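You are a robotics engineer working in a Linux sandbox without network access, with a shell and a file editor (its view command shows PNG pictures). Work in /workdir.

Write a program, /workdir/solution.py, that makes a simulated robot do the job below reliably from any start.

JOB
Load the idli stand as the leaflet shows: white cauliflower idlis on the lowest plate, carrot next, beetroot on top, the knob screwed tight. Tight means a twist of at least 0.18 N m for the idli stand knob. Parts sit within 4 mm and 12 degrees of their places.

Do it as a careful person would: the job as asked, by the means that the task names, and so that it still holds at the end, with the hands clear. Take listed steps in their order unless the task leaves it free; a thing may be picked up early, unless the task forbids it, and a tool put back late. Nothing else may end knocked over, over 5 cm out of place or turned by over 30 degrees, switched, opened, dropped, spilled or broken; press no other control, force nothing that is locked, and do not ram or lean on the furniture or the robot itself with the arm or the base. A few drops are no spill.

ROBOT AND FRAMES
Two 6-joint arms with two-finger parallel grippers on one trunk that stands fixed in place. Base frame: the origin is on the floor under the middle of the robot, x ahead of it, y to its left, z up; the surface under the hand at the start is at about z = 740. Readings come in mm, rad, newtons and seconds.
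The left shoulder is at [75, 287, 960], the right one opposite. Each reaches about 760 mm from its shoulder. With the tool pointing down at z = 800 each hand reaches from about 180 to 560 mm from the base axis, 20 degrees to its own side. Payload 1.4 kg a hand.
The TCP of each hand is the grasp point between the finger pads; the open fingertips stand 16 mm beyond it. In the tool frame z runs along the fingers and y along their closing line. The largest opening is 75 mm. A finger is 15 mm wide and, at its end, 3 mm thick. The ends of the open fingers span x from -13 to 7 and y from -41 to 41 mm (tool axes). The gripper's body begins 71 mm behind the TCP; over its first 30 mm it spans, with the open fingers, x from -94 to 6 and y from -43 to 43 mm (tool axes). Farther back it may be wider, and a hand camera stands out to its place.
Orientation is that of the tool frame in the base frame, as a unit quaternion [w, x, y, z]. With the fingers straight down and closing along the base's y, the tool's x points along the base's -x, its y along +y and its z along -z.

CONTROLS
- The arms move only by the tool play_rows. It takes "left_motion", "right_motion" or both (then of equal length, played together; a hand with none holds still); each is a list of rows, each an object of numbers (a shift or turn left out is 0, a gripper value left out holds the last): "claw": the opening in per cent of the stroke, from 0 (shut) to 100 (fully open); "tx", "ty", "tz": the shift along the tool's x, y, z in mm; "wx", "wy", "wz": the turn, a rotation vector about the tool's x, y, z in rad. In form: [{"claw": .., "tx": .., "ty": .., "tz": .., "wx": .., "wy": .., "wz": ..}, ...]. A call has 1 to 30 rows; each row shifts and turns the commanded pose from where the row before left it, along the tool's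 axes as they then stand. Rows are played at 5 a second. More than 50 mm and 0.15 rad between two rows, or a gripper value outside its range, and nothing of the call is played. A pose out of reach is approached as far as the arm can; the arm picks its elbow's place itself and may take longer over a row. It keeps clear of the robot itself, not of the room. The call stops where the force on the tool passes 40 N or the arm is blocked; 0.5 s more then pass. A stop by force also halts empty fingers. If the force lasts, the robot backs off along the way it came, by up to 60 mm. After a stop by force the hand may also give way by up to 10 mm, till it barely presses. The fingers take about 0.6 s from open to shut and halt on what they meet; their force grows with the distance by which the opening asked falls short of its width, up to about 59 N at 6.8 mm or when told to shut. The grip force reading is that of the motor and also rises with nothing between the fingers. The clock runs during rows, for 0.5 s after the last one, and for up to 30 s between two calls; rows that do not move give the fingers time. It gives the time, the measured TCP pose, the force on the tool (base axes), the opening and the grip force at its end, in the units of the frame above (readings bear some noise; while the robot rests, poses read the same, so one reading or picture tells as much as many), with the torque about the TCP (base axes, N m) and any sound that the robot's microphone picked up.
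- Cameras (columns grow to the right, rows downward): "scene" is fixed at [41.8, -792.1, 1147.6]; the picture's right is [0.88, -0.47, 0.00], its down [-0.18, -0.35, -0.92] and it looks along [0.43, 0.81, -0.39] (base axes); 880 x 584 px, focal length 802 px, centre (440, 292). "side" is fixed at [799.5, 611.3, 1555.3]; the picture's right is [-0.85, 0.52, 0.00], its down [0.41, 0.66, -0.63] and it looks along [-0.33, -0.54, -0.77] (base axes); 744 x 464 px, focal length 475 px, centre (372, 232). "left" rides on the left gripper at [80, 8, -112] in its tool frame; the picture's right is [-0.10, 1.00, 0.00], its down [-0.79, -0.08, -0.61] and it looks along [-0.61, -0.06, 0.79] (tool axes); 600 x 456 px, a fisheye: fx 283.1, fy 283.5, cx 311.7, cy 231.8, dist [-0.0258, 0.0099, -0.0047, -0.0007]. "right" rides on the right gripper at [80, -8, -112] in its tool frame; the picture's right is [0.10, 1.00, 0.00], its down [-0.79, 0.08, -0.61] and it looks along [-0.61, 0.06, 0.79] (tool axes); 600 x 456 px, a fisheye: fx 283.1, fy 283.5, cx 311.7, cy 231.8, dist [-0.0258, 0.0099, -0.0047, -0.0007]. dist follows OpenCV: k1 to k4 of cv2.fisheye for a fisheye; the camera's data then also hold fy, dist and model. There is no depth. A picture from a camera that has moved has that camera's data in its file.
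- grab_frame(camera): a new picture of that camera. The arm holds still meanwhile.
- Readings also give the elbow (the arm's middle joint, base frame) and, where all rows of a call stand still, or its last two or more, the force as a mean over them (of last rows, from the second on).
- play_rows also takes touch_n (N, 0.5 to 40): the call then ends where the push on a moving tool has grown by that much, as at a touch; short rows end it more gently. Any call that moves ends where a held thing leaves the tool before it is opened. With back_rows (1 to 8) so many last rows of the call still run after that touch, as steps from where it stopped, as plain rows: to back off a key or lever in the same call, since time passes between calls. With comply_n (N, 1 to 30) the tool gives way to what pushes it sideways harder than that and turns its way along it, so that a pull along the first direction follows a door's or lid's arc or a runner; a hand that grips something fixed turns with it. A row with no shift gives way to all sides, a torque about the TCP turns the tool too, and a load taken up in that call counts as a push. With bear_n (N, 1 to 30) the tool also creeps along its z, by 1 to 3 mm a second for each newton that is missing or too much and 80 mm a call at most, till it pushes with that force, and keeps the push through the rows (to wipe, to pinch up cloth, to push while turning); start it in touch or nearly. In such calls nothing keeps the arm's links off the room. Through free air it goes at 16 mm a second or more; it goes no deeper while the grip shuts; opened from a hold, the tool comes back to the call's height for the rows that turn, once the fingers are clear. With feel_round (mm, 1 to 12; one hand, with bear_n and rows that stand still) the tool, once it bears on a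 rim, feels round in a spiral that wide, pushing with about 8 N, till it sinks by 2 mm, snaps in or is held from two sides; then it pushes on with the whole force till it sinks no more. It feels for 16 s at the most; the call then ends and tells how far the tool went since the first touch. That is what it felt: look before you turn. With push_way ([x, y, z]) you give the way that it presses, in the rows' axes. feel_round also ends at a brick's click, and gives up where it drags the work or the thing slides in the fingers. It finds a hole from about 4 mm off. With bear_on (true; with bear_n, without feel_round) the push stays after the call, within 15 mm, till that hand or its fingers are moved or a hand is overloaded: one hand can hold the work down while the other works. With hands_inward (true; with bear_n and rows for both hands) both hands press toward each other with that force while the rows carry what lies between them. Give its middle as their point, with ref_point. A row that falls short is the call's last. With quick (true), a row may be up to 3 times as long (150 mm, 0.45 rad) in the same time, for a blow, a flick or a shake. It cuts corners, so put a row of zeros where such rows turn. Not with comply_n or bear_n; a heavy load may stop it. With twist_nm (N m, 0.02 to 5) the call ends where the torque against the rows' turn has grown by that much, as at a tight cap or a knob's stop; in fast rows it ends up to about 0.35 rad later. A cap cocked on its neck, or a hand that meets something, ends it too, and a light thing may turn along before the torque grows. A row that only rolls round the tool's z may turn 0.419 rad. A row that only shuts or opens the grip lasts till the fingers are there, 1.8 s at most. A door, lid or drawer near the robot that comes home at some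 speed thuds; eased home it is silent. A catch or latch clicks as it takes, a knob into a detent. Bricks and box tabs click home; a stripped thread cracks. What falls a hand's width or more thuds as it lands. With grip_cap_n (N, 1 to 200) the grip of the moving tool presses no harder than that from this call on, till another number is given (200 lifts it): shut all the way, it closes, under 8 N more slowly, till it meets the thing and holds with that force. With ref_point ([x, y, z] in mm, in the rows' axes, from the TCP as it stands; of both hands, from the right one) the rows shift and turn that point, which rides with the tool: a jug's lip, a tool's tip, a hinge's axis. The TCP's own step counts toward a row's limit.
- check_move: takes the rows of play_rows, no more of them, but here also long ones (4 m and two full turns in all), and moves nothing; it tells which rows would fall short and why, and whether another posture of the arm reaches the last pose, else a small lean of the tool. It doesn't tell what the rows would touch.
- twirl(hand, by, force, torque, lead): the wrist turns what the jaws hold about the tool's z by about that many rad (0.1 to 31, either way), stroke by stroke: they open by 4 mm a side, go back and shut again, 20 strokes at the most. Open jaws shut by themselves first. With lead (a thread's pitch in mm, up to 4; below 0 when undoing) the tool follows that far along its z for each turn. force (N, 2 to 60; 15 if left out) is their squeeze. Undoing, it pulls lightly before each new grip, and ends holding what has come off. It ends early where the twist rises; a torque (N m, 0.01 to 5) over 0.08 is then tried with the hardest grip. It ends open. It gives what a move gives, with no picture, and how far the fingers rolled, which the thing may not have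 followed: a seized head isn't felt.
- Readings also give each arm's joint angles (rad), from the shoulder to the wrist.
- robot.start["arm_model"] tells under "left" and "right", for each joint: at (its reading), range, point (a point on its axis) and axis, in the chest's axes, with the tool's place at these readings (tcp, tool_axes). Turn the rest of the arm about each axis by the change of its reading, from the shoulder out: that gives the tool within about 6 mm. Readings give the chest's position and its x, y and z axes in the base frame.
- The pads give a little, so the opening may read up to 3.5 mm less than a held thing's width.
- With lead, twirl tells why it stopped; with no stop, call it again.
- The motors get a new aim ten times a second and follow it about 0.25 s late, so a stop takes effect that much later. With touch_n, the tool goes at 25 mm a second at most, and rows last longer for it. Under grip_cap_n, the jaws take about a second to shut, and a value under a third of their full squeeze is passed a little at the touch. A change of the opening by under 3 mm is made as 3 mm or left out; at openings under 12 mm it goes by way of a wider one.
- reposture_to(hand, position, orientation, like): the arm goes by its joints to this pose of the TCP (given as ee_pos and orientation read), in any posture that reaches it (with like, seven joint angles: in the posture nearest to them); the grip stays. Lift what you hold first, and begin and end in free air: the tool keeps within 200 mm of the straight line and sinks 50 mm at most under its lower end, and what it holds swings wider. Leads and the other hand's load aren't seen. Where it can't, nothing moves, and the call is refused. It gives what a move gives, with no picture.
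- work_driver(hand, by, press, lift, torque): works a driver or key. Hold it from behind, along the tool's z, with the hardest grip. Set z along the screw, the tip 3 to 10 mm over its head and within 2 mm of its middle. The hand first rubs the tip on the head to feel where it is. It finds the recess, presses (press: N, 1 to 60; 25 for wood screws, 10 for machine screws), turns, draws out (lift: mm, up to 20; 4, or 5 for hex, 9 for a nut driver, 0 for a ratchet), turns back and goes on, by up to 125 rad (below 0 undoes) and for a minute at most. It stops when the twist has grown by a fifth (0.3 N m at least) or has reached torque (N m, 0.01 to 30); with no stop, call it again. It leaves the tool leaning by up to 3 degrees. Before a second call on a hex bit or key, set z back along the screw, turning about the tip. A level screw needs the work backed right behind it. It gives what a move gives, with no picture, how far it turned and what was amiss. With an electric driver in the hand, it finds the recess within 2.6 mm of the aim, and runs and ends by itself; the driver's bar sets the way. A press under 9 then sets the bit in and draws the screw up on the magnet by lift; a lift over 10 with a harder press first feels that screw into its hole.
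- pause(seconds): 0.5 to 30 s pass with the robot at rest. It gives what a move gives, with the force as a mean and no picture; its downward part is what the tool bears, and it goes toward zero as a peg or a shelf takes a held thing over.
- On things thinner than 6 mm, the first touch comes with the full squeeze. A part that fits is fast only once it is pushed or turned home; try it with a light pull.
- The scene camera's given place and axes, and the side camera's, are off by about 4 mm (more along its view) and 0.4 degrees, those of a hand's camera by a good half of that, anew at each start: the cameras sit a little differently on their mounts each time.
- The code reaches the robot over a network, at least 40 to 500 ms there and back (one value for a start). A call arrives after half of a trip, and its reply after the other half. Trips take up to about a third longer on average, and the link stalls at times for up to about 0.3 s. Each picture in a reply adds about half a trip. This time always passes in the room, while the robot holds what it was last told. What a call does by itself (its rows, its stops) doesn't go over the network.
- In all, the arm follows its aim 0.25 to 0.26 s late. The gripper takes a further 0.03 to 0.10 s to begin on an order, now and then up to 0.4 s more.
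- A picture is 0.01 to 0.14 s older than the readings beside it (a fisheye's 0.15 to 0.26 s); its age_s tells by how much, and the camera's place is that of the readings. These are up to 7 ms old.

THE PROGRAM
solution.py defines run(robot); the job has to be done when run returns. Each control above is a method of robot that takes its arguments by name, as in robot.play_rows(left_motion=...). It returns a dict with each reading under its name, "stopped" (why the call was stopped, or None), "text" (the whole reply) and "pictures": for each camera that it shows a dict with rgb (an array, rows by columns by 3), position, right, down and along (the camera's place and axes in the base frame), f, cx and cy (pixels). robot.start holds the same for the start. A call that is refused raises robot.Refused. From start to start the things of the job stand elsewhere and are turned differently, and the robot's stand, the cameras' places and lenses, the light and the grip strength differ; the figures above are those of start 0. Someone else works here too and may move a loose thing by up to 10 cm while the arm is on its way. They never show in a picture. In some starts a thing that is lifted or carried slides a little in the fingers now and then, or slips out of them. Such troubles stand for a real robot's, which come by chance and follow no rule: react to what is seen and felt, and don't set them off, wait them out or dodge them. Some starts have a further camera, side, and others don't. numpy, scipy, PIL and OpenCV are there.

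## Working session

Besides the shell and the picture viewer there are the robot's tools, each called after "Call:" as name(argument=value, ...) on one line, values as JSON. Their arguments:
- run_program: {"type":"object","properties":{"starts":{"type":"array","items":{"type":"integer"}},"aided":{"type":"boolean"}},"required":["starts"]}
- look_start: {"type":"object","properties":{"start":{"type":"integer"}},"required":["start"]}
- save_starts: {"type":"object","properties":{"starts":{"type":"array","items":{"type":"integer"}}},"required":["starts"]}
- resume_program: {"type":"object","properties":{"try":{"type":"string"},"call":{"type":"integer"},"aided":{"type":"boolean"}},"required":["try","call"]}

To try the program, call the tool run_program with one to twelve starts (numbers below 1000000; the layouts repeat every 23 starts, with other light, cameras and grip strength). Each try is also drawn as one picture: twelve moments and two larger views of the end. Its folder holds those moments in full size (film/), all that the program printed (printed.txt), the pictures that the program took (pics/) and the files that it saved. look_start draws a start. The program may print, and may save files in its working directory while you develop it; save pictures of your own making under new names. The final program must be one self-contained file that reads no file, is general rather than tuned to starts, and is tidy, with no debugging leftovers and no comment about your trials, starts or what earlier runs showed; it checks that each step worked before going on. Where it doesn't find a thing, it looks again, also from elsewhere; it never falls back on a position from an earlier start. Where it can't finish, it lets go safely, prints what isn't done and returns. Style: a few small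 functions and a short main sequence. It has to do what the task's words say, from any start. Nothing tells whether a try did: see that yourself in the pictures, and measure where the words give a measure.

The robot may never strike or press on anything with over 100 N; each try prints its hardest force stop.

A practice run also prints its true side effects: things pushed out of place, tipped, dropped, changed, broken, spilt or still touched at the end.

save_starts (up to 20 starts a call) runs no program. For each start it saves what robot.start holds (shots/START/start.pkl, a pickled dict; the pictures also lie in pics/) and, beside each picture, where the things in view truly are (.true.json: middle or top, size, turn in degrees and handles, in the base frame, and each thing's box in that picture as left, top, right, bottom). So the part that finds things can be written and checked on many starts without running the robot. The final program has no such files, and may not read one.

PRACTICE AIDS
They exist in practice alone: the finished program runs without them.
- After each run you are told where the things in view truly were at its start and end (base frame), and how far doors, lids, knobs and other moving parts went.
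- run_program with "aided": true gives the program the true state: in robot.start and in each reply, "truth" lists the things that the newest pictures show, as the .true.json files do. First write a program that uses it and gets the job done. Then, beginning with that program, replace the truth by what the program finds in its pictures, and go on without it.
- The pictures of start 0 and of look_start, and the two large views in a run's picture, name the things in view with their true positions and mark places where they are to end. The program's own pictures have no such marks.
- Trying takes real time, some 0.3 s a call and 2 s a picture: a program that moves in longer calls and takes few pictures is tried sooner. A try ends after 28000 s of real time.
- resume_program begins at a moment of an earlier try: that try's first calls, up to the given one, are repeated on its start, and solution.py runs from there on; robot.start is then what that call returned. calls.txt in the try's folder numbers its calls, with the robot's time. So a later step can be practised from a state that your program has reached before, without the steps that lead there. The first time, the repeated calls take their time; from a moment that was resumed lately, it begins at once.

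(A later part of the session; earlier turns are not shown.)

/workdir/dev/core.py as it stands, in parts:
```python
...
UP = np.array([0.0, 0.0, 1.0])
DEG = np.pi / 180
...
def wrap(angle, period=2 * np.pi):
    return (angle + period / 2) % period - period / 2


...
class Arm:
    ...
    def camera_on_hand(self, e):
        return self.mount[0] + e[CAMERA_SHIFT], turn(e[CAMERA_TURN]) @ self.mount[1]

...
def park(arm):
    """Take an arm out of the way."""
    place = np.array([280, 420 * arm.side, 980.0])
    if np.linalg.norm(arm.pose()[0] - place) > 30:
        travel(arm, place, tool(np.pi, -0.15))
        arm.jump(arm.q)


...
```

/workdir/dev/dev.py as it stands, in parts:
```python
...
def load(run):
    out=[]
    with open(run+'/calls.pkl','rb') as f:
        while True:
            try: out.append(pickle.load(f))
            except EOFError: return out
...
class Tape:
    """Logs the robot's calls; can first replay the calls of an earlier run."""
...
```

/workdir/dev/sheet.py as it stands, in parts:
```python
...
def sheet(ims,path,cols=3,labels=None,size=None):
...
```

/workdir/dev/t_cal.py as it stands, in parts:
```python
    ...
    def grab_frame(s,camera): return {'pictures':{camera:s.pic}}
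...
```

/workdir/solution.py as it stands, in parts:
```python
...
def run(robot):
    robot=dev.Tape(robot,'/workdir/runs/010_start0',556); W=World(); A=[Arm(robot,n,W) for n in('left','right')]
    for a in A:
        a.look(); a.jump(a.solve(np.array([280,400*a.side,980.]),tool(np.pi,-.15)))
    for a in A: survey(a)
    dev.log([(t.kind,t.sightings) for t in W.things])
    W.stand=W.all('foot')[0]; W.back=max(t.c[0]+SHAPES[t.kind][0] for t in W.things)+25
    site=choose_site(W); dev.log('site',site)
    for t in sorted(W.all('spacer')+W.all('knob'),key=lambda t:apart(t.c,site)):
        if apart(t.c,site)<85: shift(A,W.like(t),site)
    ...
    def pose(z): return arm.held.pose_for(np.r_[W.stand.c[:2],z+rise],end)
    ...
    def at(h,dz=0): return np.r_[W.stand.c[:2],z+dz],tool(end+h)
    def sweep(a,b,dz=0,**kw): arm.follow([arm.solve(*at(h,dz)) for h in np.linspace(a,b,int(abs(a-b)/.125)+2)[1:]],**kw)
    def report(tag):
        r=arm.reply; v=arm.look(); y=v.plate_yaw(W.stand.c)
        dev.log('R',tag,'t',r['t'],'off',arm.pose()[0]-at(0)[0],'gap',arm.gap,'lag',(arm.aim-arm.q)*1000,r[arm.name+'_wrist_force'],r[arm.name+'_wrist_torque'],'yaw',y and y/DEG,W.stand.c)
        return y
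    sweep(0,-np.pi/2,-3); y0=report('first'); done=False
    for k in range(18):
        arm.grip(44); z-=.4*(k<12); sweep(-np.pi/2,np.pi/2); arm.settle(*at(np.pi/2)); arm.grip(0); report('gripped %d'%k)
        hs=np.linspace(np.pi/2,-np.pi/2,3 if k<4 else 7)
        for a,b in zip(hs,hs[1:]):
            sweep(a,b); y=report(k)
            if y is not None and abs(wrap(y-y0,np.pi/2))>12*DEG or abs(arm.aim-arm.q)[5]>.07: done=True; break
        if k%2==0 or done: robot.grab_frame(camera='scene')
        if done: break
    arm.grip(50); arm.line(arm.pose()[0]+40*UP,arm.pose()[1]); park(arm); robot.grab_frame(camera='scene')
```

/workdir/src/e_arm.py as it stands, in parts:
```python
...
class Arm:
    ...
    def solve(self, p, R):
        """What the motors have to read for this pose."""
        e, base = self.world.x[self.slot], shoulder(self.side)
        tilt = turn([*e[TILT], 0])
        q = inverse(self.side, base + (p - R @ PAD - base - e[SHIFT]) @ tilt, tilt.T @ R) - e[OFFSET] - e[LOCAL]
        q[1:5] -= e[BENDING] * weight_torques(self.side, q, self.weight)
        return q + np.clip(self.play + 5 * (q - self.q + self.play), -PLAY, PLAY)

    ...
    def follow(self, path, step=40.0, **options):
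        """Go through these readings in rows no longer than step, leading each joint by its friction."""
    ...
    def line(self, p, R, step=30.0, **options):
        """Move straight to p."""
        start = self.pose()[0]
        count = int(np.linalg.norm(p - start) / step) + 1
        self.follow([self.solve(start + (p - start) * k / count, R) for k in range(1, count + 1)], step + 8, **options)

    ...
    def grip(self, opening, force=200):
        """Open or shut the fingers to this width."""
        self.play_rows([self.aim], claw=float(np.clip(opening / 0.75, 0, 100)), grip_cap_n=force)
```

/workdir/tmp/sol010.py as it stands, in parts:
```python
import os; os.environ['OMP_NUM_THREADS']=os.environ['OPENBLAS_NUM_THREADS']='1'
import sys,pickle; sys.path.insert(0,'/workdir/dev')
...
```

```bash
cd /workdir && sed -n '/RESUMED/,$p' runs/011_start0/log.txt | grep " R \|TEXT\|STOP" | cut -c1-200; cat runs/011_start0/printed.txt | tail -5; python3 - <<'E'
import sys; sys.path.insert(0,'/workdir/dev')
import dev,cv2,numpy as np; from sheet import sheet
L=dev.load('runs/011_start0')
ims=[(i,cv2.imdecode(e['r']['pictures']['scene']['rgb'],1)[130:250,240:400]) for i,e in enumerate(L) if i>540 and e['name']=='grab_frame' and e['kw']['camera']=='scene']
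sheet([m for _,m in ims],'/workdir/tmp/a.png',4,[i for i,_ in ims],(400,300))
E
```

```text
 559 R first t 787.00 off [0.1 1.3 1.8] gap 31.90 lag [  6.8   2.7   1.  -20.3  -4.5  -3.8] [3.50 -2.60 2.40] [0.45 0.47 0.02] yaw 52.00 [314.3  24.5 867.9]
 563 R gripped 0 t 795.70 off [ 0.8  0.3 -1.4] gap 31.90 lag [ -1.4 -13.5  -0.4   1.6   5.    9.2] [2.10 -2.80 1.50] [0.09 0.11 0.00] yaw 52.00 [314.3  24.5 867.9]
 565 R 0 t 799.80 off [ 0.6 -0.6 -2.1] gap 31.90 lag [  3.9  14.  -13.8  13.5  -3.2 -12.7] [-0.30 1.30 -0.40] [0.01 0.09 0.07] yaw 52.00 [314.3  24.5 867.9]
 567 R 0 t 803.60 off [-0.2 -0.5 -1.6] gap 31.90 lag [  4.9 -17.4   4.6  -2.5  -1.   -5.5] [1.40 -2.10 0.80] [0.05 0.06 0.07] yaw 52.00 [314.3  24.5 867.9]
 572 R gripped 1 t 813.00 off [ 0.7  0.1 -0.8] gap 31.90 lag [ -2.5 -11.5  -0.8   0.8   5.2   7.6] [-0.10 -1.70 0.40] [0.00 -0.03 -0.01] yaw 51.50 [314.3  24.5 867.9]
 574 R 1 t 817.10 off [ 0.4 -0.5 -1.2] gap 31.90 lag [  4.2  15.9 -12.7  13.1   0.4  -8.8] [-0.60 3.10 -0.60] [-0.11 -0.04 0.04] yaw 52.00 [314.3  24.5 867.9]
 576 R 1 t 821.10 off [ 0.1  0.  -0.6] gap 31.90 lag [  7.8 -12.5   2.1  -2.2  11.9   0.1] [5.30 -6.40 1.80] [0.43 0.38 0.08] yaw 51.50 [314.3  24.5 867.9]
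 581 R gripped 2 t 831.20 off [ 0.4 -0.1 -0.1] gap 31.90 lag [-1.4 -8.6  0.7 -4.2 -5.1  5. ] [3.20 -2.40 1.10] [0.23 0.18 -0.04] yaw 51.50 [314.3  24.5 867.9]
 583 R 2 t 835.40 off [ 0.5 -0.2 -1.2] gap 31.90 lag [  6.9  13.7 -10.    9.2  11.   -9. ] [-1.60 0.80 -0.10] [-0.01 0.02 0.09] yaw 51.50 [314.3  24.5 867.9]
 585 R 2 t 839.20 off [-0.1 -0.2 -0.2] gap 31.90 lag [  4.5 -14.2   5.7  -6.4   8.4  -0.2] [2.80 -4.10 0.20] [0.16 0.21 0.06] yaw 51.50 [314.3  24.5 867.9]
 591 R gripped 3 t 849.00 off [ 0.7  0.2 -0.4] gap 31.90 lag [  2.4 -10.6   0.3  -5.   -3.8   5.5] [3.80 -3.10 0.50] [0.07 0.06 0.00] yaw 51.50 [314.3  24.5 867.9]
 593 R 3 t 853.00 off [ 0.4 -0.6 -1.1] gap 31.90 lag [  4.8  17.8 -15.1  15.2   9.4 -11.8] [-0.40 0.60 0.20] [0.00 0.18 0.05] yaw 51.50 [314.2  24.5 867.9]
 595 R 3 t 856.80 off [-0.4  0.3 -0.4] gap 31.90 lag [  6.6 -12.2   2.2  -5.6  10.    3.3] [3.00 -3.60 0.10] [0.28 0.24 0.07] yaw 51.50 [314.2  24.5 867.9]
 600 R gripped 4 t 867.00 off [ 0.7  0.1 -0.8] gap 31.90 lag [  0.8 -10.6  -3.1  -1.1  -5.    7.7] [2.60 -1.90 0.40] [0.04 -0.01 0.01] yaw 51.50 [314.2  24.5 867.9]
 602 R 4 t 869.50 off [ 0.7 -0.2 -1.4] gap 31.90 lag [  7.8  15.2 -14.   14.1  11.6  -8.4] [-1.80 2.50 0.00] [-0.06 0.07 0.07] yaw 51.50 [314.2  24.5 867.9]
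 604 R 4 t 872.00 off [ 0.6 -0.5 -1.4] gap 31.90 lag [  9.5  15.2 -12.2  17.4   9.5  -5.2] [-1.70 3.70 0.20] [-0.24 0.09 0.08] yaw 51.50 [314.2  24.5 867.9]
 606 R 4 t 874.30 off [ 0.4 -0.6 -1.6] gap 31.90 lag [ 10.6  13.9 -10.4  14.4  10.5  -6.4] [0.10 1.50 -0.10] [-0.13 0.09 0.04] yaw 51.50 [314.2  24.5 867.9]
 608 R 4 t 876.50 off [-0.1 -0.4 -0.5] gap 31.90 lag [  8.6 -14.3   6.1  -1.3  10.8  -5.3] [4.20 -2.30 1.00] [-0.04 0.33 0.03] yaw 51.50 [314.2  24.5 867.9]
 610 R 4 t 878.60 off [-0.3 -0.1 -0.9] gap 31.90 lag [  9.9 -13.5   1.1  -6.6  10.8  -0.8] [4.20 -4.50 0.60] [0.30 0.37 0.03] yaw 51.50 [314.2  24.5 868. ]
 612 R 4 t 880.80 off [-1.7 -0.4 -1.3] gap 31.50 lag [  6.1 -14.7   1.3  -5.5  10.6  -3.4] [1.60 1.00 -0.30] [0.20 0.22 0.01] yaw 51.50 [314.2  24.5 868. ]
 618 R gripped 5 t 890.50 off [0.7 0.3 0. ] gap 31.50 lag [-1.1 -8.6 -3.7 -4.9 -5.6  1.4] [1.10 -3.10 -0.30] [0.28 0.24 0.00] yaw 51.00 [314.2  24.5 868. ]
 620 R 5 t 892.90 off [ 1.  -0.  -0.7] gap 31.50 lag [  8.   18.2 -15.1  15.2   9.7 -11.6] [-2.20 1.60 -0.10] [-0.02 0.04 0.09] yaw 51.00 [314.2  24.5 867.9]
 622 R 5 t 895.40 off [ 0.8 -0.5 -0.8] gap 31.50 lag [  9.5  18.2 -14.2  19.    8.6  -9.6] [-0.90 2.90 0.50] [-0.10 -0.01 0.06] yaw 51.00 [314.2  24.5 867.9]
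 624 R 5 t 897.70 off [ 0.5 -0.7 -0.3] gap 31.50 lag [  9.8  23.1 -13.3  18.4  10.8  -4.6] [1.30 -0.20 2.20] [-0.04 0.03 0.07] yaw 51.00 [314.2  24.5 867.9]
 626 R 5 t 899.90 off [-0.  -0.6  0.2] gap 31.50 lag [10.1 -7.5 -1.2  3.6 13.2 -0.8] [4.40 -4.40 2.50] [0.14 0.45 0.06] yaw 51.00 [314.2  24.5 868. ]
 628 R 5 t 902.00 off [-0.4 -0.6 -0.5] gap 31.50 lag [  9.9 -13.4   3.1  -4.9  15.2   0.2] [4.00 -4.30 0.30] [0.29 0.31 0.07] yaw 51.00 [314.1  24.5 868. ]
 630 R 5 t 904.30 off [-1.7 -0.6  0.3] gap 31.50 lag [ 6.6 -7.4 -2.  -2.9 10.6  0.3] [3.50 -3.00 0.40] [0.33 0.34 0.02] yaw 51.50 [314.1  24.5 868. ]
 635 R gripped 6 t 913.90 off [ 0.7  0.2 -0.5] gap 31.50 lag [ -0.7  -8.6   2.7 -10.2  -6.7   6.6] [3.50 -2.20 0.40] [0.18 0.16 -0.01] yaw 50.50 [314.1  24.5 868. ]
 637 R 6 t 916.20 off [ 0.9 -0.1 -1.3] gap 31.50 lag [  8.1  16.1 -15.3  14.6  11.8 -16.8] [-1.90 0.10 0.50] [0.34 0.19 0.07] yaw 50.50 [314.1  24.5 868. ]
 639 R 6 t 918.60 off [ 0.7 -0.5 -1. ] gap 31.50 lag [  8.6  22.2 -20.3  26.2   8.7  -5.4] [-0.70 1.50 0.40] [0.05 0.11 0.02] yaw 50.50 [314.1  24.5 868. ]
 641 R 6 t 920.90 off [ 0.4 -0.8 -1.1] gap 31.50 lag [  8.9  17.7 -13.6  17.6   8.3  -3.1] [0.70 1.60 0.60] [-0.18 0.03 0.06] yaw 50.50 [314.1  24.5 868. ]
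 643 R 6 t 923.10 off [-0.2 -0.5 -0.3] gap 31.50 lag [ 9.9 -6.4 -4.3  7.1 11.7 -1.4] [4.20 -4.20 -0.10] [0.18 0.42 0.08] yaw 50.50 [314.1  24.5 868. ]
 645 R 6 t 925.20 off [-0.4 -0.4 -0.5] gap 31.50 lag [  8.5 -11.4   0.7  -3.1  14.3   0.1] [3.20 -2.70 0.40] [0.20 0.32 0.07] yaw 50.50 [314.1  24.5 868. ]
 647 R 6 t 927.50 off [-1.3 -0.7 -0.6] gap 31.50 lag [  6.9 -12.7   1.2  -4.9   7.6   1.2] [4.20 -3.00 1.30] [0.35 0.35 0.04] yaw 50.50 [314.1  24.5 868. ]
 653 R gripped 7 t 937.30 off [ 0.6  0.  -1.3] gap 31.50 lag [ 0.1 -9.6 -7.5 -4.3 -5.   8.4] [1.40 -1.60 0.00] [0.04 0.01 0.01] yaw 50.50 [314.1  24.5 868. ]
 655 R 7 t 939.60 off [ 0.6 -0.3 -1.6] gap 31.50 lag [  6.9  16.3 -15.4  19.2  10.8  -6.3] [-1.00 1.30 -0.30] [-0.38 -0.15 0.09] yaw 50.50 [314.1  24.5 868. ]
 657 R 7 t 942.10 off [ 0.5 -0.5 -2.1] gap 31.50 lag [  7.6  20.  -22.9  24.5  10.6  -3.4] [-1.90 0.80 0.10] [-0.09 0.05 0.06] yaw 50.00 [314.   24.5 868. ]
 659 R 7 t 944.40 off [ 0.3 -0.5 -1.8] gap 31.50 lag [ 10.4  20.8 -13.4  19.1  11.2  -3.2] [-0.80 2.00 0.60] [-0.15 0.09 0.05] yaw 50.50 [314.   24.5 868. ]
 661 R 7 t 946.60 off [-0.1 -0.4 -1.3] gap 31.50 lag [ 10.1 -13.4   0.4  -0.4  12.   -2.1] [3.70 -3.50 0.30] [0.10 0.41 0.05] yaw 50.50 [314.   24.5 868. ]
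 663 R 7 t 948.80 off [-0.5 -0.3 -1.3] gap 31.50 lag [  6.8 -13.   -0.1  -1.6  12.    1.8] [5.20 -3.80 1.80] [0.14 0.41 0.06] yaw 50.00 [314.   24.5 868. ]
 665 R 7 t 951.00 off [-1.2 -0.7 -0.8] gap 31.50 lag [  5.7 -14.4   3.   -5.5   7.7  -0.3] [3.50 -2.40 -0.70] [0.30 0.34 0.02] yaw 50.50 [314.   24.5 868. ]
 670 R gripped 8 t 961.20 off [ 0.6  0.  -1.2] gap 31.50 lag [-0.5 -8.6 -5.7 -4.8 -4.4  6. ] [1.90 -1.50 -0.30] [0.08 0.05 0.02] yaw 50.00 [314.   24.5 868. ]
 672 R 8 t 963.60 off [ 0.5 -0.1 -1.4] gap 31.50 lag [  6.6  22.3 -23.5  22.4   9.8 -14.4] [-0.50 1.70 0.50] [0.15 0.25 0.03] yaw 50.00 [314.   24.5 868. ]
 674 R 8 t 966.00 off [ 0.5 -0.7 -1.8] gap 31.50 lag [  6.3  16.  -15.5  20.    9.   -3.2] [-4.30 4.60 -0.30] [-0.38 -0.06 0.07] yaw 50.00 [314.   24.5 868. ]
 676 R 8 t 968.30 off [ 0.2 -0.7 -1.6] gap 31.50 lag [  8.   20.8 -18.3  23.1   9.8  -3.5] [-0.70 2.40 0.10] [-0.05 0.21 0.09] yaw 50.00 [314.   24.5 868. ]
 678 R 8 t 970.50 off [-0.3 -0.4 -0.6] gap 31.50 lag [ 8.4 -7.4 -4.4  4.3 12.6 -2.1] [1.20 -0.60 0.60] [0.15 0.39 0.04] yaw 50.00 [314.   24.5 868. ]
 680 R 8 t 972.70 off [-0.5 -0.3 -0.8] gap 31.50 lag [  8.1 -11.3  -0.4  -0.6  11.7   0.3] [2.90 -2.60 -0.30] [0.17 0.39 0.06] yaw 50.00 [313.9  24.5 868. ]
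 682 R 8 t 975.00 off [-2.  -0.3 -0.7] gap 31.50 lag [ 5.8 -7.6 -6.6 -0.   7.   4.8] [1.90 -2.90 -0.10] [0.32 0.26 0.03] yaw 50.50 [313.9  24.5 868. ]
 688 R gripped 9 t 984.80 off [ 0.9  0.4 -0.9] gap 31.50 lag [ 1.1 -7.6 -9.  -2.3 -6.2  5.2] [0.70 -1.80 0.10] [-0.05 -0.01 0.02] yaw 49.50 [313.9  24.4 868. ]
 690 R 9 t 987.10 off [ 1.  -0.1 -1.2] gap 31.50 lag [  8.4  18.2 -16.6  19.2   9.7  -7.4] [-1.30 1.70 0.10] [0.05 0.13 0.07] yaw 50.00 [313.9  24.4 868. ]
 692 R 9 t 989.60 off [ 0.9 -0.6 -1.5] gap 31.50 lag [  8.3  22.7 -23.7  27.7   9.1  -9. ] [-0.80 0.40 -0.90] [0.30 0.21 0.05] yaw 49.50 [313.9  24.4 868. ]
 694 R 9 t 991.90 off [ 0.7 -1.1 -1.4] gap 31.50 lag [  8.8  22.5 -21.5  26.2   6.4  -3.2] [-0.80 1.30 -0.80] [-0.10 0.16 0.09] yaw 49.50 [313.9  24.4 868. ]
 696 R 9 t 994.10 off [-0.3 -1.  -0.9] gap 31.50 lag [ 7.8 -4.5 -9.3 13.3  9.2 -2.5] [3.90 -3.00 0.80] [0.21 0.39 0.03] yaw 49.50 [313.9  24.4 868. ]
 698 R 9 t 996.30 off [-0.7 -1.1 -1.3] gap 31.50 lag [  6.7 -13.2  -0.6  -0.6  11.9   0.2] [4.20 -4.00 0.80] [0.21 0.37 0.08] yaw 49.50 [313.9  24.4 868. ]
 700 R 9 t 998.50 off [-1.7 -0.8 -0.3] gap 31.50 lag [  6.2 -10.   -0.3  -3.2  13.8   5.2] [2.70 -3.00 0.50] [0.36 0.32 0.02] yaw 49.50 [313.9  24.4 868. ]
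 709 R gripped 10 t 1012.60 off [ 0.7  0.2 -0.9] gap 31.50 lag [ 2.4 -8.8 -4.7  8.   4.   6.3] [1.60 -2.30 0.00] [0.03 0.08 -0.01] yaw 49.50 [313.9  24.4 868. ]
 711 R 10 t 1014.90 off [ 0.9  0.1 -1.5] gap 31.50 lag [  6.7  15.8 -14.8  16.3  -1.6  -8.6] [-1.00 0.50 0.80] [0.26 0.07 0.05] yaw 49.50 [313.8  24.4 868. ]
 713 R 10 t 1017.30 off [ 0.8 -0.6 -1.8] gap 31.50 lag [  5.6  14.6 -12.6  18.1   3.7  -9.3] [-1.90 2.10 -0.60] [0.08 0.07 0.06] yaw 49.50 [313.8  24.4 868. ]
 715 R 10 t 1019.60 off [ 0.5 -0.9 -1.7] gap 31.50 lag [  3.3  17.3 -15.5  19.5  -6.2  -6.2] [-0.90 1.20 -0.50] [0.01 0.00 0.05] yaw 49.50 [313.8  24.4 868. ]
 717 R 10 t 1021.80 off [ 0.1 -1.  -1.7] gap 31.50 lag [  3.  -13.7  -0.4   6.8  -5.1 -12. ] [1.60 -3.10 1.10] [-0.02 -0.14 0.08] yaw 49.50 [313.8  24.4 868. ]
 719 R 10 t 1024.00 off [-0.6 -0.6 -1.3] gap 31.50 lag [  0.7 -11.   -3.7   2.6   4.9  -4. ] [2.70 -5.20 1.50] [0.24 0.31 0.04] yaw 49.50 [313.8  24.4 868. ]
 721 R 10 t 1026.20 off [-0.9 -0.2 -1.1] gap 31.50 lag [  3.6 -14.    1.2  -3.7   6.7  -3.9] [1.90 -3.10 0.60] [-0.04 -0.07 0.05] yaw 49.50 [313.8  24.4 868. ]
 729 R gripped 11 t 1038.00 off [ 0.3 -0.2  0.4] gap 31.50 lag [  6.4 -10.9 -14.7  13.3   5.4  17.9] [0.30 -0.40 0.60] [-0.14 -0.07 -0.01] yaw 49.50 [313.8  24.4 868. ]
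 731 R 11 t 1040.60 off [ 0.3 -0.2 -0.5] gap 31.50 lag [ 6.  14.6 -9.2 13.8 -4.1 -8.9] [-2.00 -0.40 0.20] [0.33 0.12 0.03] yaw 49.50 [313.8  24.4 868. ]
 733 R 11 t 1043.00 off [ 0.2 -0.2 -0.4] gap 31.50 lag [  5.6  19.4 -14.7  20.7  -4.7 -11.2] [-2.90 2.20 -0.50] [0.36 -0.05 0.04] yaw 48.50 [313.8  24.4 868. ]
 735 R 11 t 1045.30 off [-0.1 -0.4 -0.9] gap 31.50 lag [  2.8  21.4 -13.4  11.9  -7.  -21.4] [-3.30 3.10 0.00] [-0.10 -0.08 0.17] yaw 47.00 [313.8  24.4 868. ]
 737 R 11 t 1047.50 off [-0.3  0.5  0. ] gap 31.50 lag [  9.1  -6.5  -4.9   1.1 -10.3 -18.6] [3.60 -3.10 0.40] [0.10 0.00 0.22] yaw 24.00 [313.8  24.4 868. ]
```

```bash
cd /workdir && cp solution.py tmp/sol011.py && python3 - <<'E'
s=open('tmp/sol011.py').read()
s=s.replace("runs/010_start0',556","runs/011_start0',730")
s=s.replace("""            sweep(a,b); y=report(k)
""","""            sweep(a,b); y=report(k)
            if k==11: done=True; break
""").replace("if k%2==0 or done:","if k%2==0:")
s=s[:s.index("    arm.grip(50); arm.line")]
s+='''
    h=b
    for w in (-7,-14,-20):
        arm.weight=w; arm.follow([arm.solve(*at(h))],10); y0=report('press %d'%w)
    for i in range(22):
        sweep(h,h-.12); h-=.12; y=report('turn %.2f q6 %.3f'%(h,arm.q[5]))
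        if abs(wrap(y-y0,np.pi/2))>10*DEG:
            if arm.weight<-25: break
            arm.weight=-30; arm.follow([arm.solve(*at(h))],10); y0=report('press 30')
    arm.weight=0; arm.follow([arm.q],10); report('eased')
    arm.grip(50); report('open'); arm.line(arm.pose()[0]+40*UP,arm.pose()[1]); park(arm); robot.grab_frame(camera='scene')
'''
open('solution.py','w').write(s)
E
```

```text
(no output)
```

Call:
resume_program(try="011_start0", call=730)

```text
start 0: the program ran to its end; ended at 1120 s after 58 calls; force stops 0; side effects: none; picture: runs/012_start0/film.png
truly, at the start (base frame, mm): idli stand foot middle [483.0, 14.0, 825.0], turned -86.0 degrees; spacer middle [238.0, -206.0, 748.0], turned -54.0 degrees; idli plate middle [329.0, 225.0, 754.0], turned -91.0 degrees; small cauliflower idli middle [339.0, -155.0, 757.0], turned -99.0 degrees; small cauliflower idli middle [415.0, -228.0, 757.0], turned 6.0 degrees; small cauliflower idli middle [419.0, -378.0, 757.0], turned -67.0 degrees; small cauliflower idli middle [491.0, -301.0, 757.0], turned 158.0 degrees; spacer middle [283.0, -27.0, 748.0], turned -108.0 degrees; idli plate middle [522.0, 231.0, 754.0], turned -56.0 degrees; small carrot idli middle [341.0, -230.0, 757.0], turned 158.0 degrees; small carrot idli middle [345.0, -380.0, 757.0], turned -156.0 degrees; small carrot idli middle [417.0, -303.0, 757.0], turned 102.0 degrees; small carrot idli middle [487.0, -151.0, 757.0], turned -39.0 degrees; spacer middle [355.0, -66.0, 748.0], turned 67.0 degrees; idli plate middle [420.0, 385.0, 754.0], turned -105.0 degrees; small beetroot idli middle [343.0, -305.0, 757.0], turned 78.0 degrees
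truly, at the end (base frame, mm): idli stand foot middle [316.0, 29.0, 825.0], turned -152.0 degrees; idli plate middle [316.0, 29.0, 780.0], turned -154.0 degrees; small cauliflower idli middle [270.0, 44.0, 784.0], turned -123.0 degrees; small cauliflower idli middle [300.0, -17.0, 784.0], turned -80.0 degrees; small cauliflower idli middle [332.0, 75.0, 784.0], turned 97.0 degrees; small cauliflower idli middle [363.0, 12.0, 784.0], turned 141.0 degrees; spacer middle [316.0, 29.0, 890.0], turned -137.0 degrees; idli plate middle [316.0, 29.0, 824.0], turned -154.0 degrees; small carrot idli middle [300.0, -16.0, 828.0], turned 150.0 degrees; small carrot idli middle [333.0, 75.0, 828.0], turned -104.0 degrees; small carrot idli middle [363.0, 13.0, 828.0], turned 56.0 degrees; small carrot idli middle [271.0, 45.0, 828.0], turned 12.0 degrees; idli plate middle [316.0, 29.0, 868.0], turned -156.0 degrees; small beetroot idli middle [333.0, 75.0, 872.0], turned 52.0 degrees; small beetroot idli middle [270.0, 47.0, 872.0], turned 170.0 degrees; small beetroot idli middle [299.0, -17.0, 872.0], turned 35.0 degrees
```

```bash
cd /workdir && sed -n '/gripped 11/,$p' runs/012_start0/log.txt | grep " R \|TEXT\|STOP" | cut -c1-220; cat runs/012_start0/printed.txt | tail -5
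```

```text
 729 R gripped 11 t 1038.00 off [ 0.3 -0.2  0.4] gap 31.50 lag [  6.4 -10.9 -14.7  13.3   5.4  17.9] [0.30 -0.40 0.60] [-0.14 -0.07 -0.01] yaw 49.50 [313.8  24.4 868. ]
 731 R 11 t 1040.60 off [ 0.3 -0.2 -0.5] gap 31.50 lag [ 6.  14.6 -9.2 13.8 -4.1 -8.9] [-2.00 -0.40 0.20] [0.33 0.12 0.03] yaw 49.50 [313.8  24.4 868. ]
 733 R press -7 t 1072.00 off [ 0.4 -0.2 -0.7] gap 31.50 lag [ 2.6 44.  17.4 14.3 36.8  2.5] [0.50 -0.80 8.40] [0.05 0.03 -0.01] yaw 49.00 [313.8  24.4 868. ]
 735 R press -14 t 1074.00 off [ 0.3 -0.  -0.2] gap 31.50 lag [ 2.4 49.6 42.1 12.7 64.7  6.6] [4.10 -5.00 13.90] [0.53 0.39 -0.07] yaw 49.00 [313.8  24.4 868. ]
 737 R press -20 t 1076.10 off [ 0.7 -0.3 -1.3] gap 31.50 lag [  2.4 102.3  40.9  -0.2  88.2   7.7] [-3.00 3.40 17.00] [-0.58 -0.30 0.04] yaw 49.00 [313.8  24.4 868. ]
 739 R turn 0.93 q6 0.853 t 1078.00 off [ 0.4 -0.2 -1.2] gap 31.50 lag [  3.7 105.9  46.4  -6.   68.9 -16.4] [0.00 -0.10 19.80] [0.40 0.15 0.00] yaw 49.00 [313.8  24.4 868. ]
 741 R turn 0.81 q6 0.742 t 1079.70 off [ 0.7 -0.2 -1.3] gap 31.50 lag [  6.3 103.8  48.1 -12.5  65.5 -16.5] [0.00 -1.10 19.60] [0.29 -0.01 0.06] yaw 49.00 [313.8  24.4 868. ]
 743 R turn 0.69 q6 0.634 t 1081.30 off [ 0.1 -0.4 -0.8] gap 31.50 lag [  4.5 108.3  43.9 -17.3  71.9 -18.7] [0.00 -1.70 20.30] [0.46 0.31 0.04] yaw 48.50 [313.8  24.4 868. ]
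 745 R turn 0.57 q6 0.524 t 1082.80 off [ 0.4 -0.4 -1.3] gap 31.50 lag [  5.5 108.8  43.5 -21.   46.8 -17.9] [-1.00 0.20 20.80] [0.33 0.01 0.06] yaw 48.50 [313.8  24.4 868. ]
 747 R turn 0.45 q6 0.412 t 1084.30 off [ 0.1 -0.6 -1.1] gap 31.50 lag [  3.5 110.6  42.3 -25.2  40.7 -15. ] [1.00 -0.40 21.10] [0.32 0.15 0.05] yaw 48.00 [313.8  24.4 868. ]
 749 R turn 0.33 q6 0.305 t 1085.80 off [ 0.  -0.5 -0.9] gap 31.50 lag [  2.8 110.5  45.6 -33.2  30.4 -15.4] [-0.60 -0.60 21.30] [0.16 -0.01 0.04] yaw 47.50 [313.8  24.4 868. ]
 751 R turn 0.21 q6 0.201 t 1087.30 off [ 0.  -0.6 -0.9] gap 31.50 lag [  2.9 109.   43.9 -36.   22.5 -18.8] [-1.30 0.30 20.80] [0.17 -0.01 0.13] yaw 47.50 [313.8  24.4 868. ]
 753 R turn 0.09 q6 0.094 t 1088.70 off [ 0.1 -0.5 -0.8] gap 31.50 lag [  3.6 104.7  47.1 -40.7  16.6 -19.2] [-0.30 0.90 20.20] [0.05 -0.04 0.13] yaw 47.50 [313.8  24.4 868. ]
 755 R turn -0.03 q6 -0.009 t 1090.20 off [-0.1 -0.3 -0.2] gap 31.50 lag [  4.6  86.5  47.9 -39.7  17.5 -23.3] [2.50 -2.80 19.90] [0.36 0.24 0.19] yaw 47.50 [313.8  24.4 868. ]
 757 R turn -0.15 q6 -0.106 t 1091.60 off [-0.1 -0.5 -1.1] gap 31.50 lag [  5.9 106.7  41.9 -38.9   9.  -33.6] [-0.80 0.20 20.30] [0.03 -0.17 0.27] yaw 47.50 [313.8  24.4 868. ]
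 759 R turn -0.27 q6 -0.218 t 1093.00 off [-0.4 -0.4 -0.1] gap 31.50 lag [  5.9  84.2  51.8 -26.7  -0.3 -28.7] [2.90 -3.90 21.20] [0.26 0.27 0.28] yaw 47.00 [313.8  24.4 868. ]
 761 R turn -0.39 q6 -0.311 t 1094.50 off [-0.2 -0.6 -1.1] gap 31.50 lag [  7.5 105.4  46.3 -29.1  -9.1 -43. ] [-0.10 -2.20 22.60] [0.00 -0.21 0.52] yaw 47.00 [313.8  24.4 868. ]
 763 R turn -0.51 q6 -0.421 t 1095.80 off [-0.6 -0.4 -0.3] gap 31.50 lag [  7.3  80.3  56.9 -23.  -18.8 -40.5] [2.70 -3.80 18.70] [0.19 0.16 0.42] yaw 46.00 [313.7  24.4 868. ]
 765 R turn -0.63 q6 -0.520 t 1097.20 off [-0.6 -0.3 -0.9] gap 31.50 lag [ 10.2  80.9  53.  -16.8 -36.6 -49.5] [-0.10 -1.10 18.30] [-0.05 -0.41 0.45] yaw 44.50 [313.7  24.4 868. ]
 767 R turn -0.75 q6 -0.628 t 1098.60 off [-1.6 -0.4 -0.4] gap 31.50 lag [  9.8  81.7  54.9 -11.8 -30.  -50. ] [1.80 -3.60 20.10] [0.17 0.16 0.52] yaw 44.50 [313.7  24.4 868. ]
 769 R turn -0.87 q6 -0.738 t 1100.00 off [-1.   0.2  0. ] gap 31.50 lag [  8.9  84.9  52.8  -5.9 -36.1 -50.1] [1.70 -2.60 18.70] [0.20 0.10 0.51] yaw 38.00 [313.7  24.4 868. ]
 771 R press 30 t 1102.20 off [-2.7  0.8 -5.3] gap 31.50 lag [  5.6 136.9  67.4 -38.4 -79.1 -43.5] [-1.90 0.70 26.00] [-0.18 -0.52 0.34] yaw 41.50 [313.7  24.4 868. ]
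 773 R turn -0.99 q6 -0.845 t 1103.60 off [-1.3 -0.2 -1.3] gap 31.50 lag [  4.1 123.3  83.7 -48.7 -89.  -54.1] [1.70 -3.70 30.50] [0.38 0.18 0.53] yaw 36.50 [313.7  24.4 868. ]
 775 R turn -1.11 q6 -0.955 t 1105.00 off [-1.2  0.3 -1.4] gap 31.50 lag [  7.7 124.7  81.3 -22.3 -98.5 -55.5] [-1.30 -0.20 26.40] [-0.10 -0.57 0.55] yaw 34.50 [313.7  24.4 868. ]
 777 R turn -1.23 q6 -1.059 t 1106.50 off [-1.5  0.5 -0.5] gap 31.50 lag [  7.8 124.3  88.3  -1.5 -82.3 -63.9] [1.00 -3.60 28.70] [0.21 0.14 0.69] yaw 34.00 [313.7  24.4 868. ]
 779 R turn -1.35 q6 -1.171 t 1107.90 off [-3.1  4.6 -3.1] gap 31.50 lag [  11.7  122.9   79.8   11.  -103.3  -66.3] [0.70 -1.60 26.60] [0.14 -0.15 0.76] yaw 34.00 [313.7  24.4 868. ]
 781 R turn -1.47 q6 -1.290 t 1109.20 off [-2.1  5.1 -2.3] gap 31.50 lag [  14.7  121.8   86.6   21.7 -110.8  -63.1] [1.70 -2.30 28.50] [0.13 -0.02 0.68] yaw 28.50 [313.7  24.4 868. ]
 783 R eased t 1112.10 off [-3.9  5.9 -1.7] gap 31.50 lag [  3.4  24.6  11.7   5.8 -17.1  -6. ] [2.90 -2.70 7.50] [0.21 0.22 0.12] yaw 30.00 [313.7  24.4 868. ]
 785 R open t 1113.50 off [-8.1 10.1 -7.1] gap 49.80 lag [  3.4  26.6 -13.3   9.8 -10.1  -0. ] [-0.30 0.00 1.50] [0.05 -0.07 0.03] yaw 18.50 [313.7  24.4 868. ]
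```

```bash
cd /workdir && cp -r src tmp/src_v1 && cp dev/core.py tmp/core_v1.py && cat > tmp/dump.py <<'E'
import os; os.environ['OMP_NUM_THREADS']=os.environ['OPENBLAS_NUM_THREADS']='1'
import sys,pickle; sys.path.insert(0,'/workdir/dev')
import dev,core,numpy as np,cv2
out=[]
def show(arm,v):
    W=arm.world; h=arm.held; t,R=arm.camera_on_hand(W.x[arm.slot])
    out.append(dict(n=dev.RB.n-1,pic=dict(v.lens,rgb=cv2.imencode('.png',v.lens['rgb'])[1]),mount=(t+core.PAD,R),gap=arm.gap,t=v.t,R=v.R,pose=arm.pose(),held=h and (h.kind,h.colour,h.c,h.axes),
      stand=W.stand and (W.stand.kind,W.stand.c),stack=list(W.stack),rod_yaw=getattr(W,'rod_yaw',None),plates=[s.c for t,s in v.pairs if t.kind=='plate']))
dev.SHOW=show; dev.log=lambda *a:None
s=open('tmp/sol011.py').read().replace("dev.Tape(robot,'/workdir/runs/010_start0',556)","dev.Tape(None,'/workdir/runs/011_start0',600,write=False)")
g={}; exec(s,g)
try: g['run'](None)
except dev.End as e: print(e)
pickle.dump(out,open('tmp/views0.pkl','wb')); print(len(out))
E
time python3 tmp/dump.py
```

```text
end of tape
173
real	1m18.551s
user	1m15.860s
sys	0m0.873s
```

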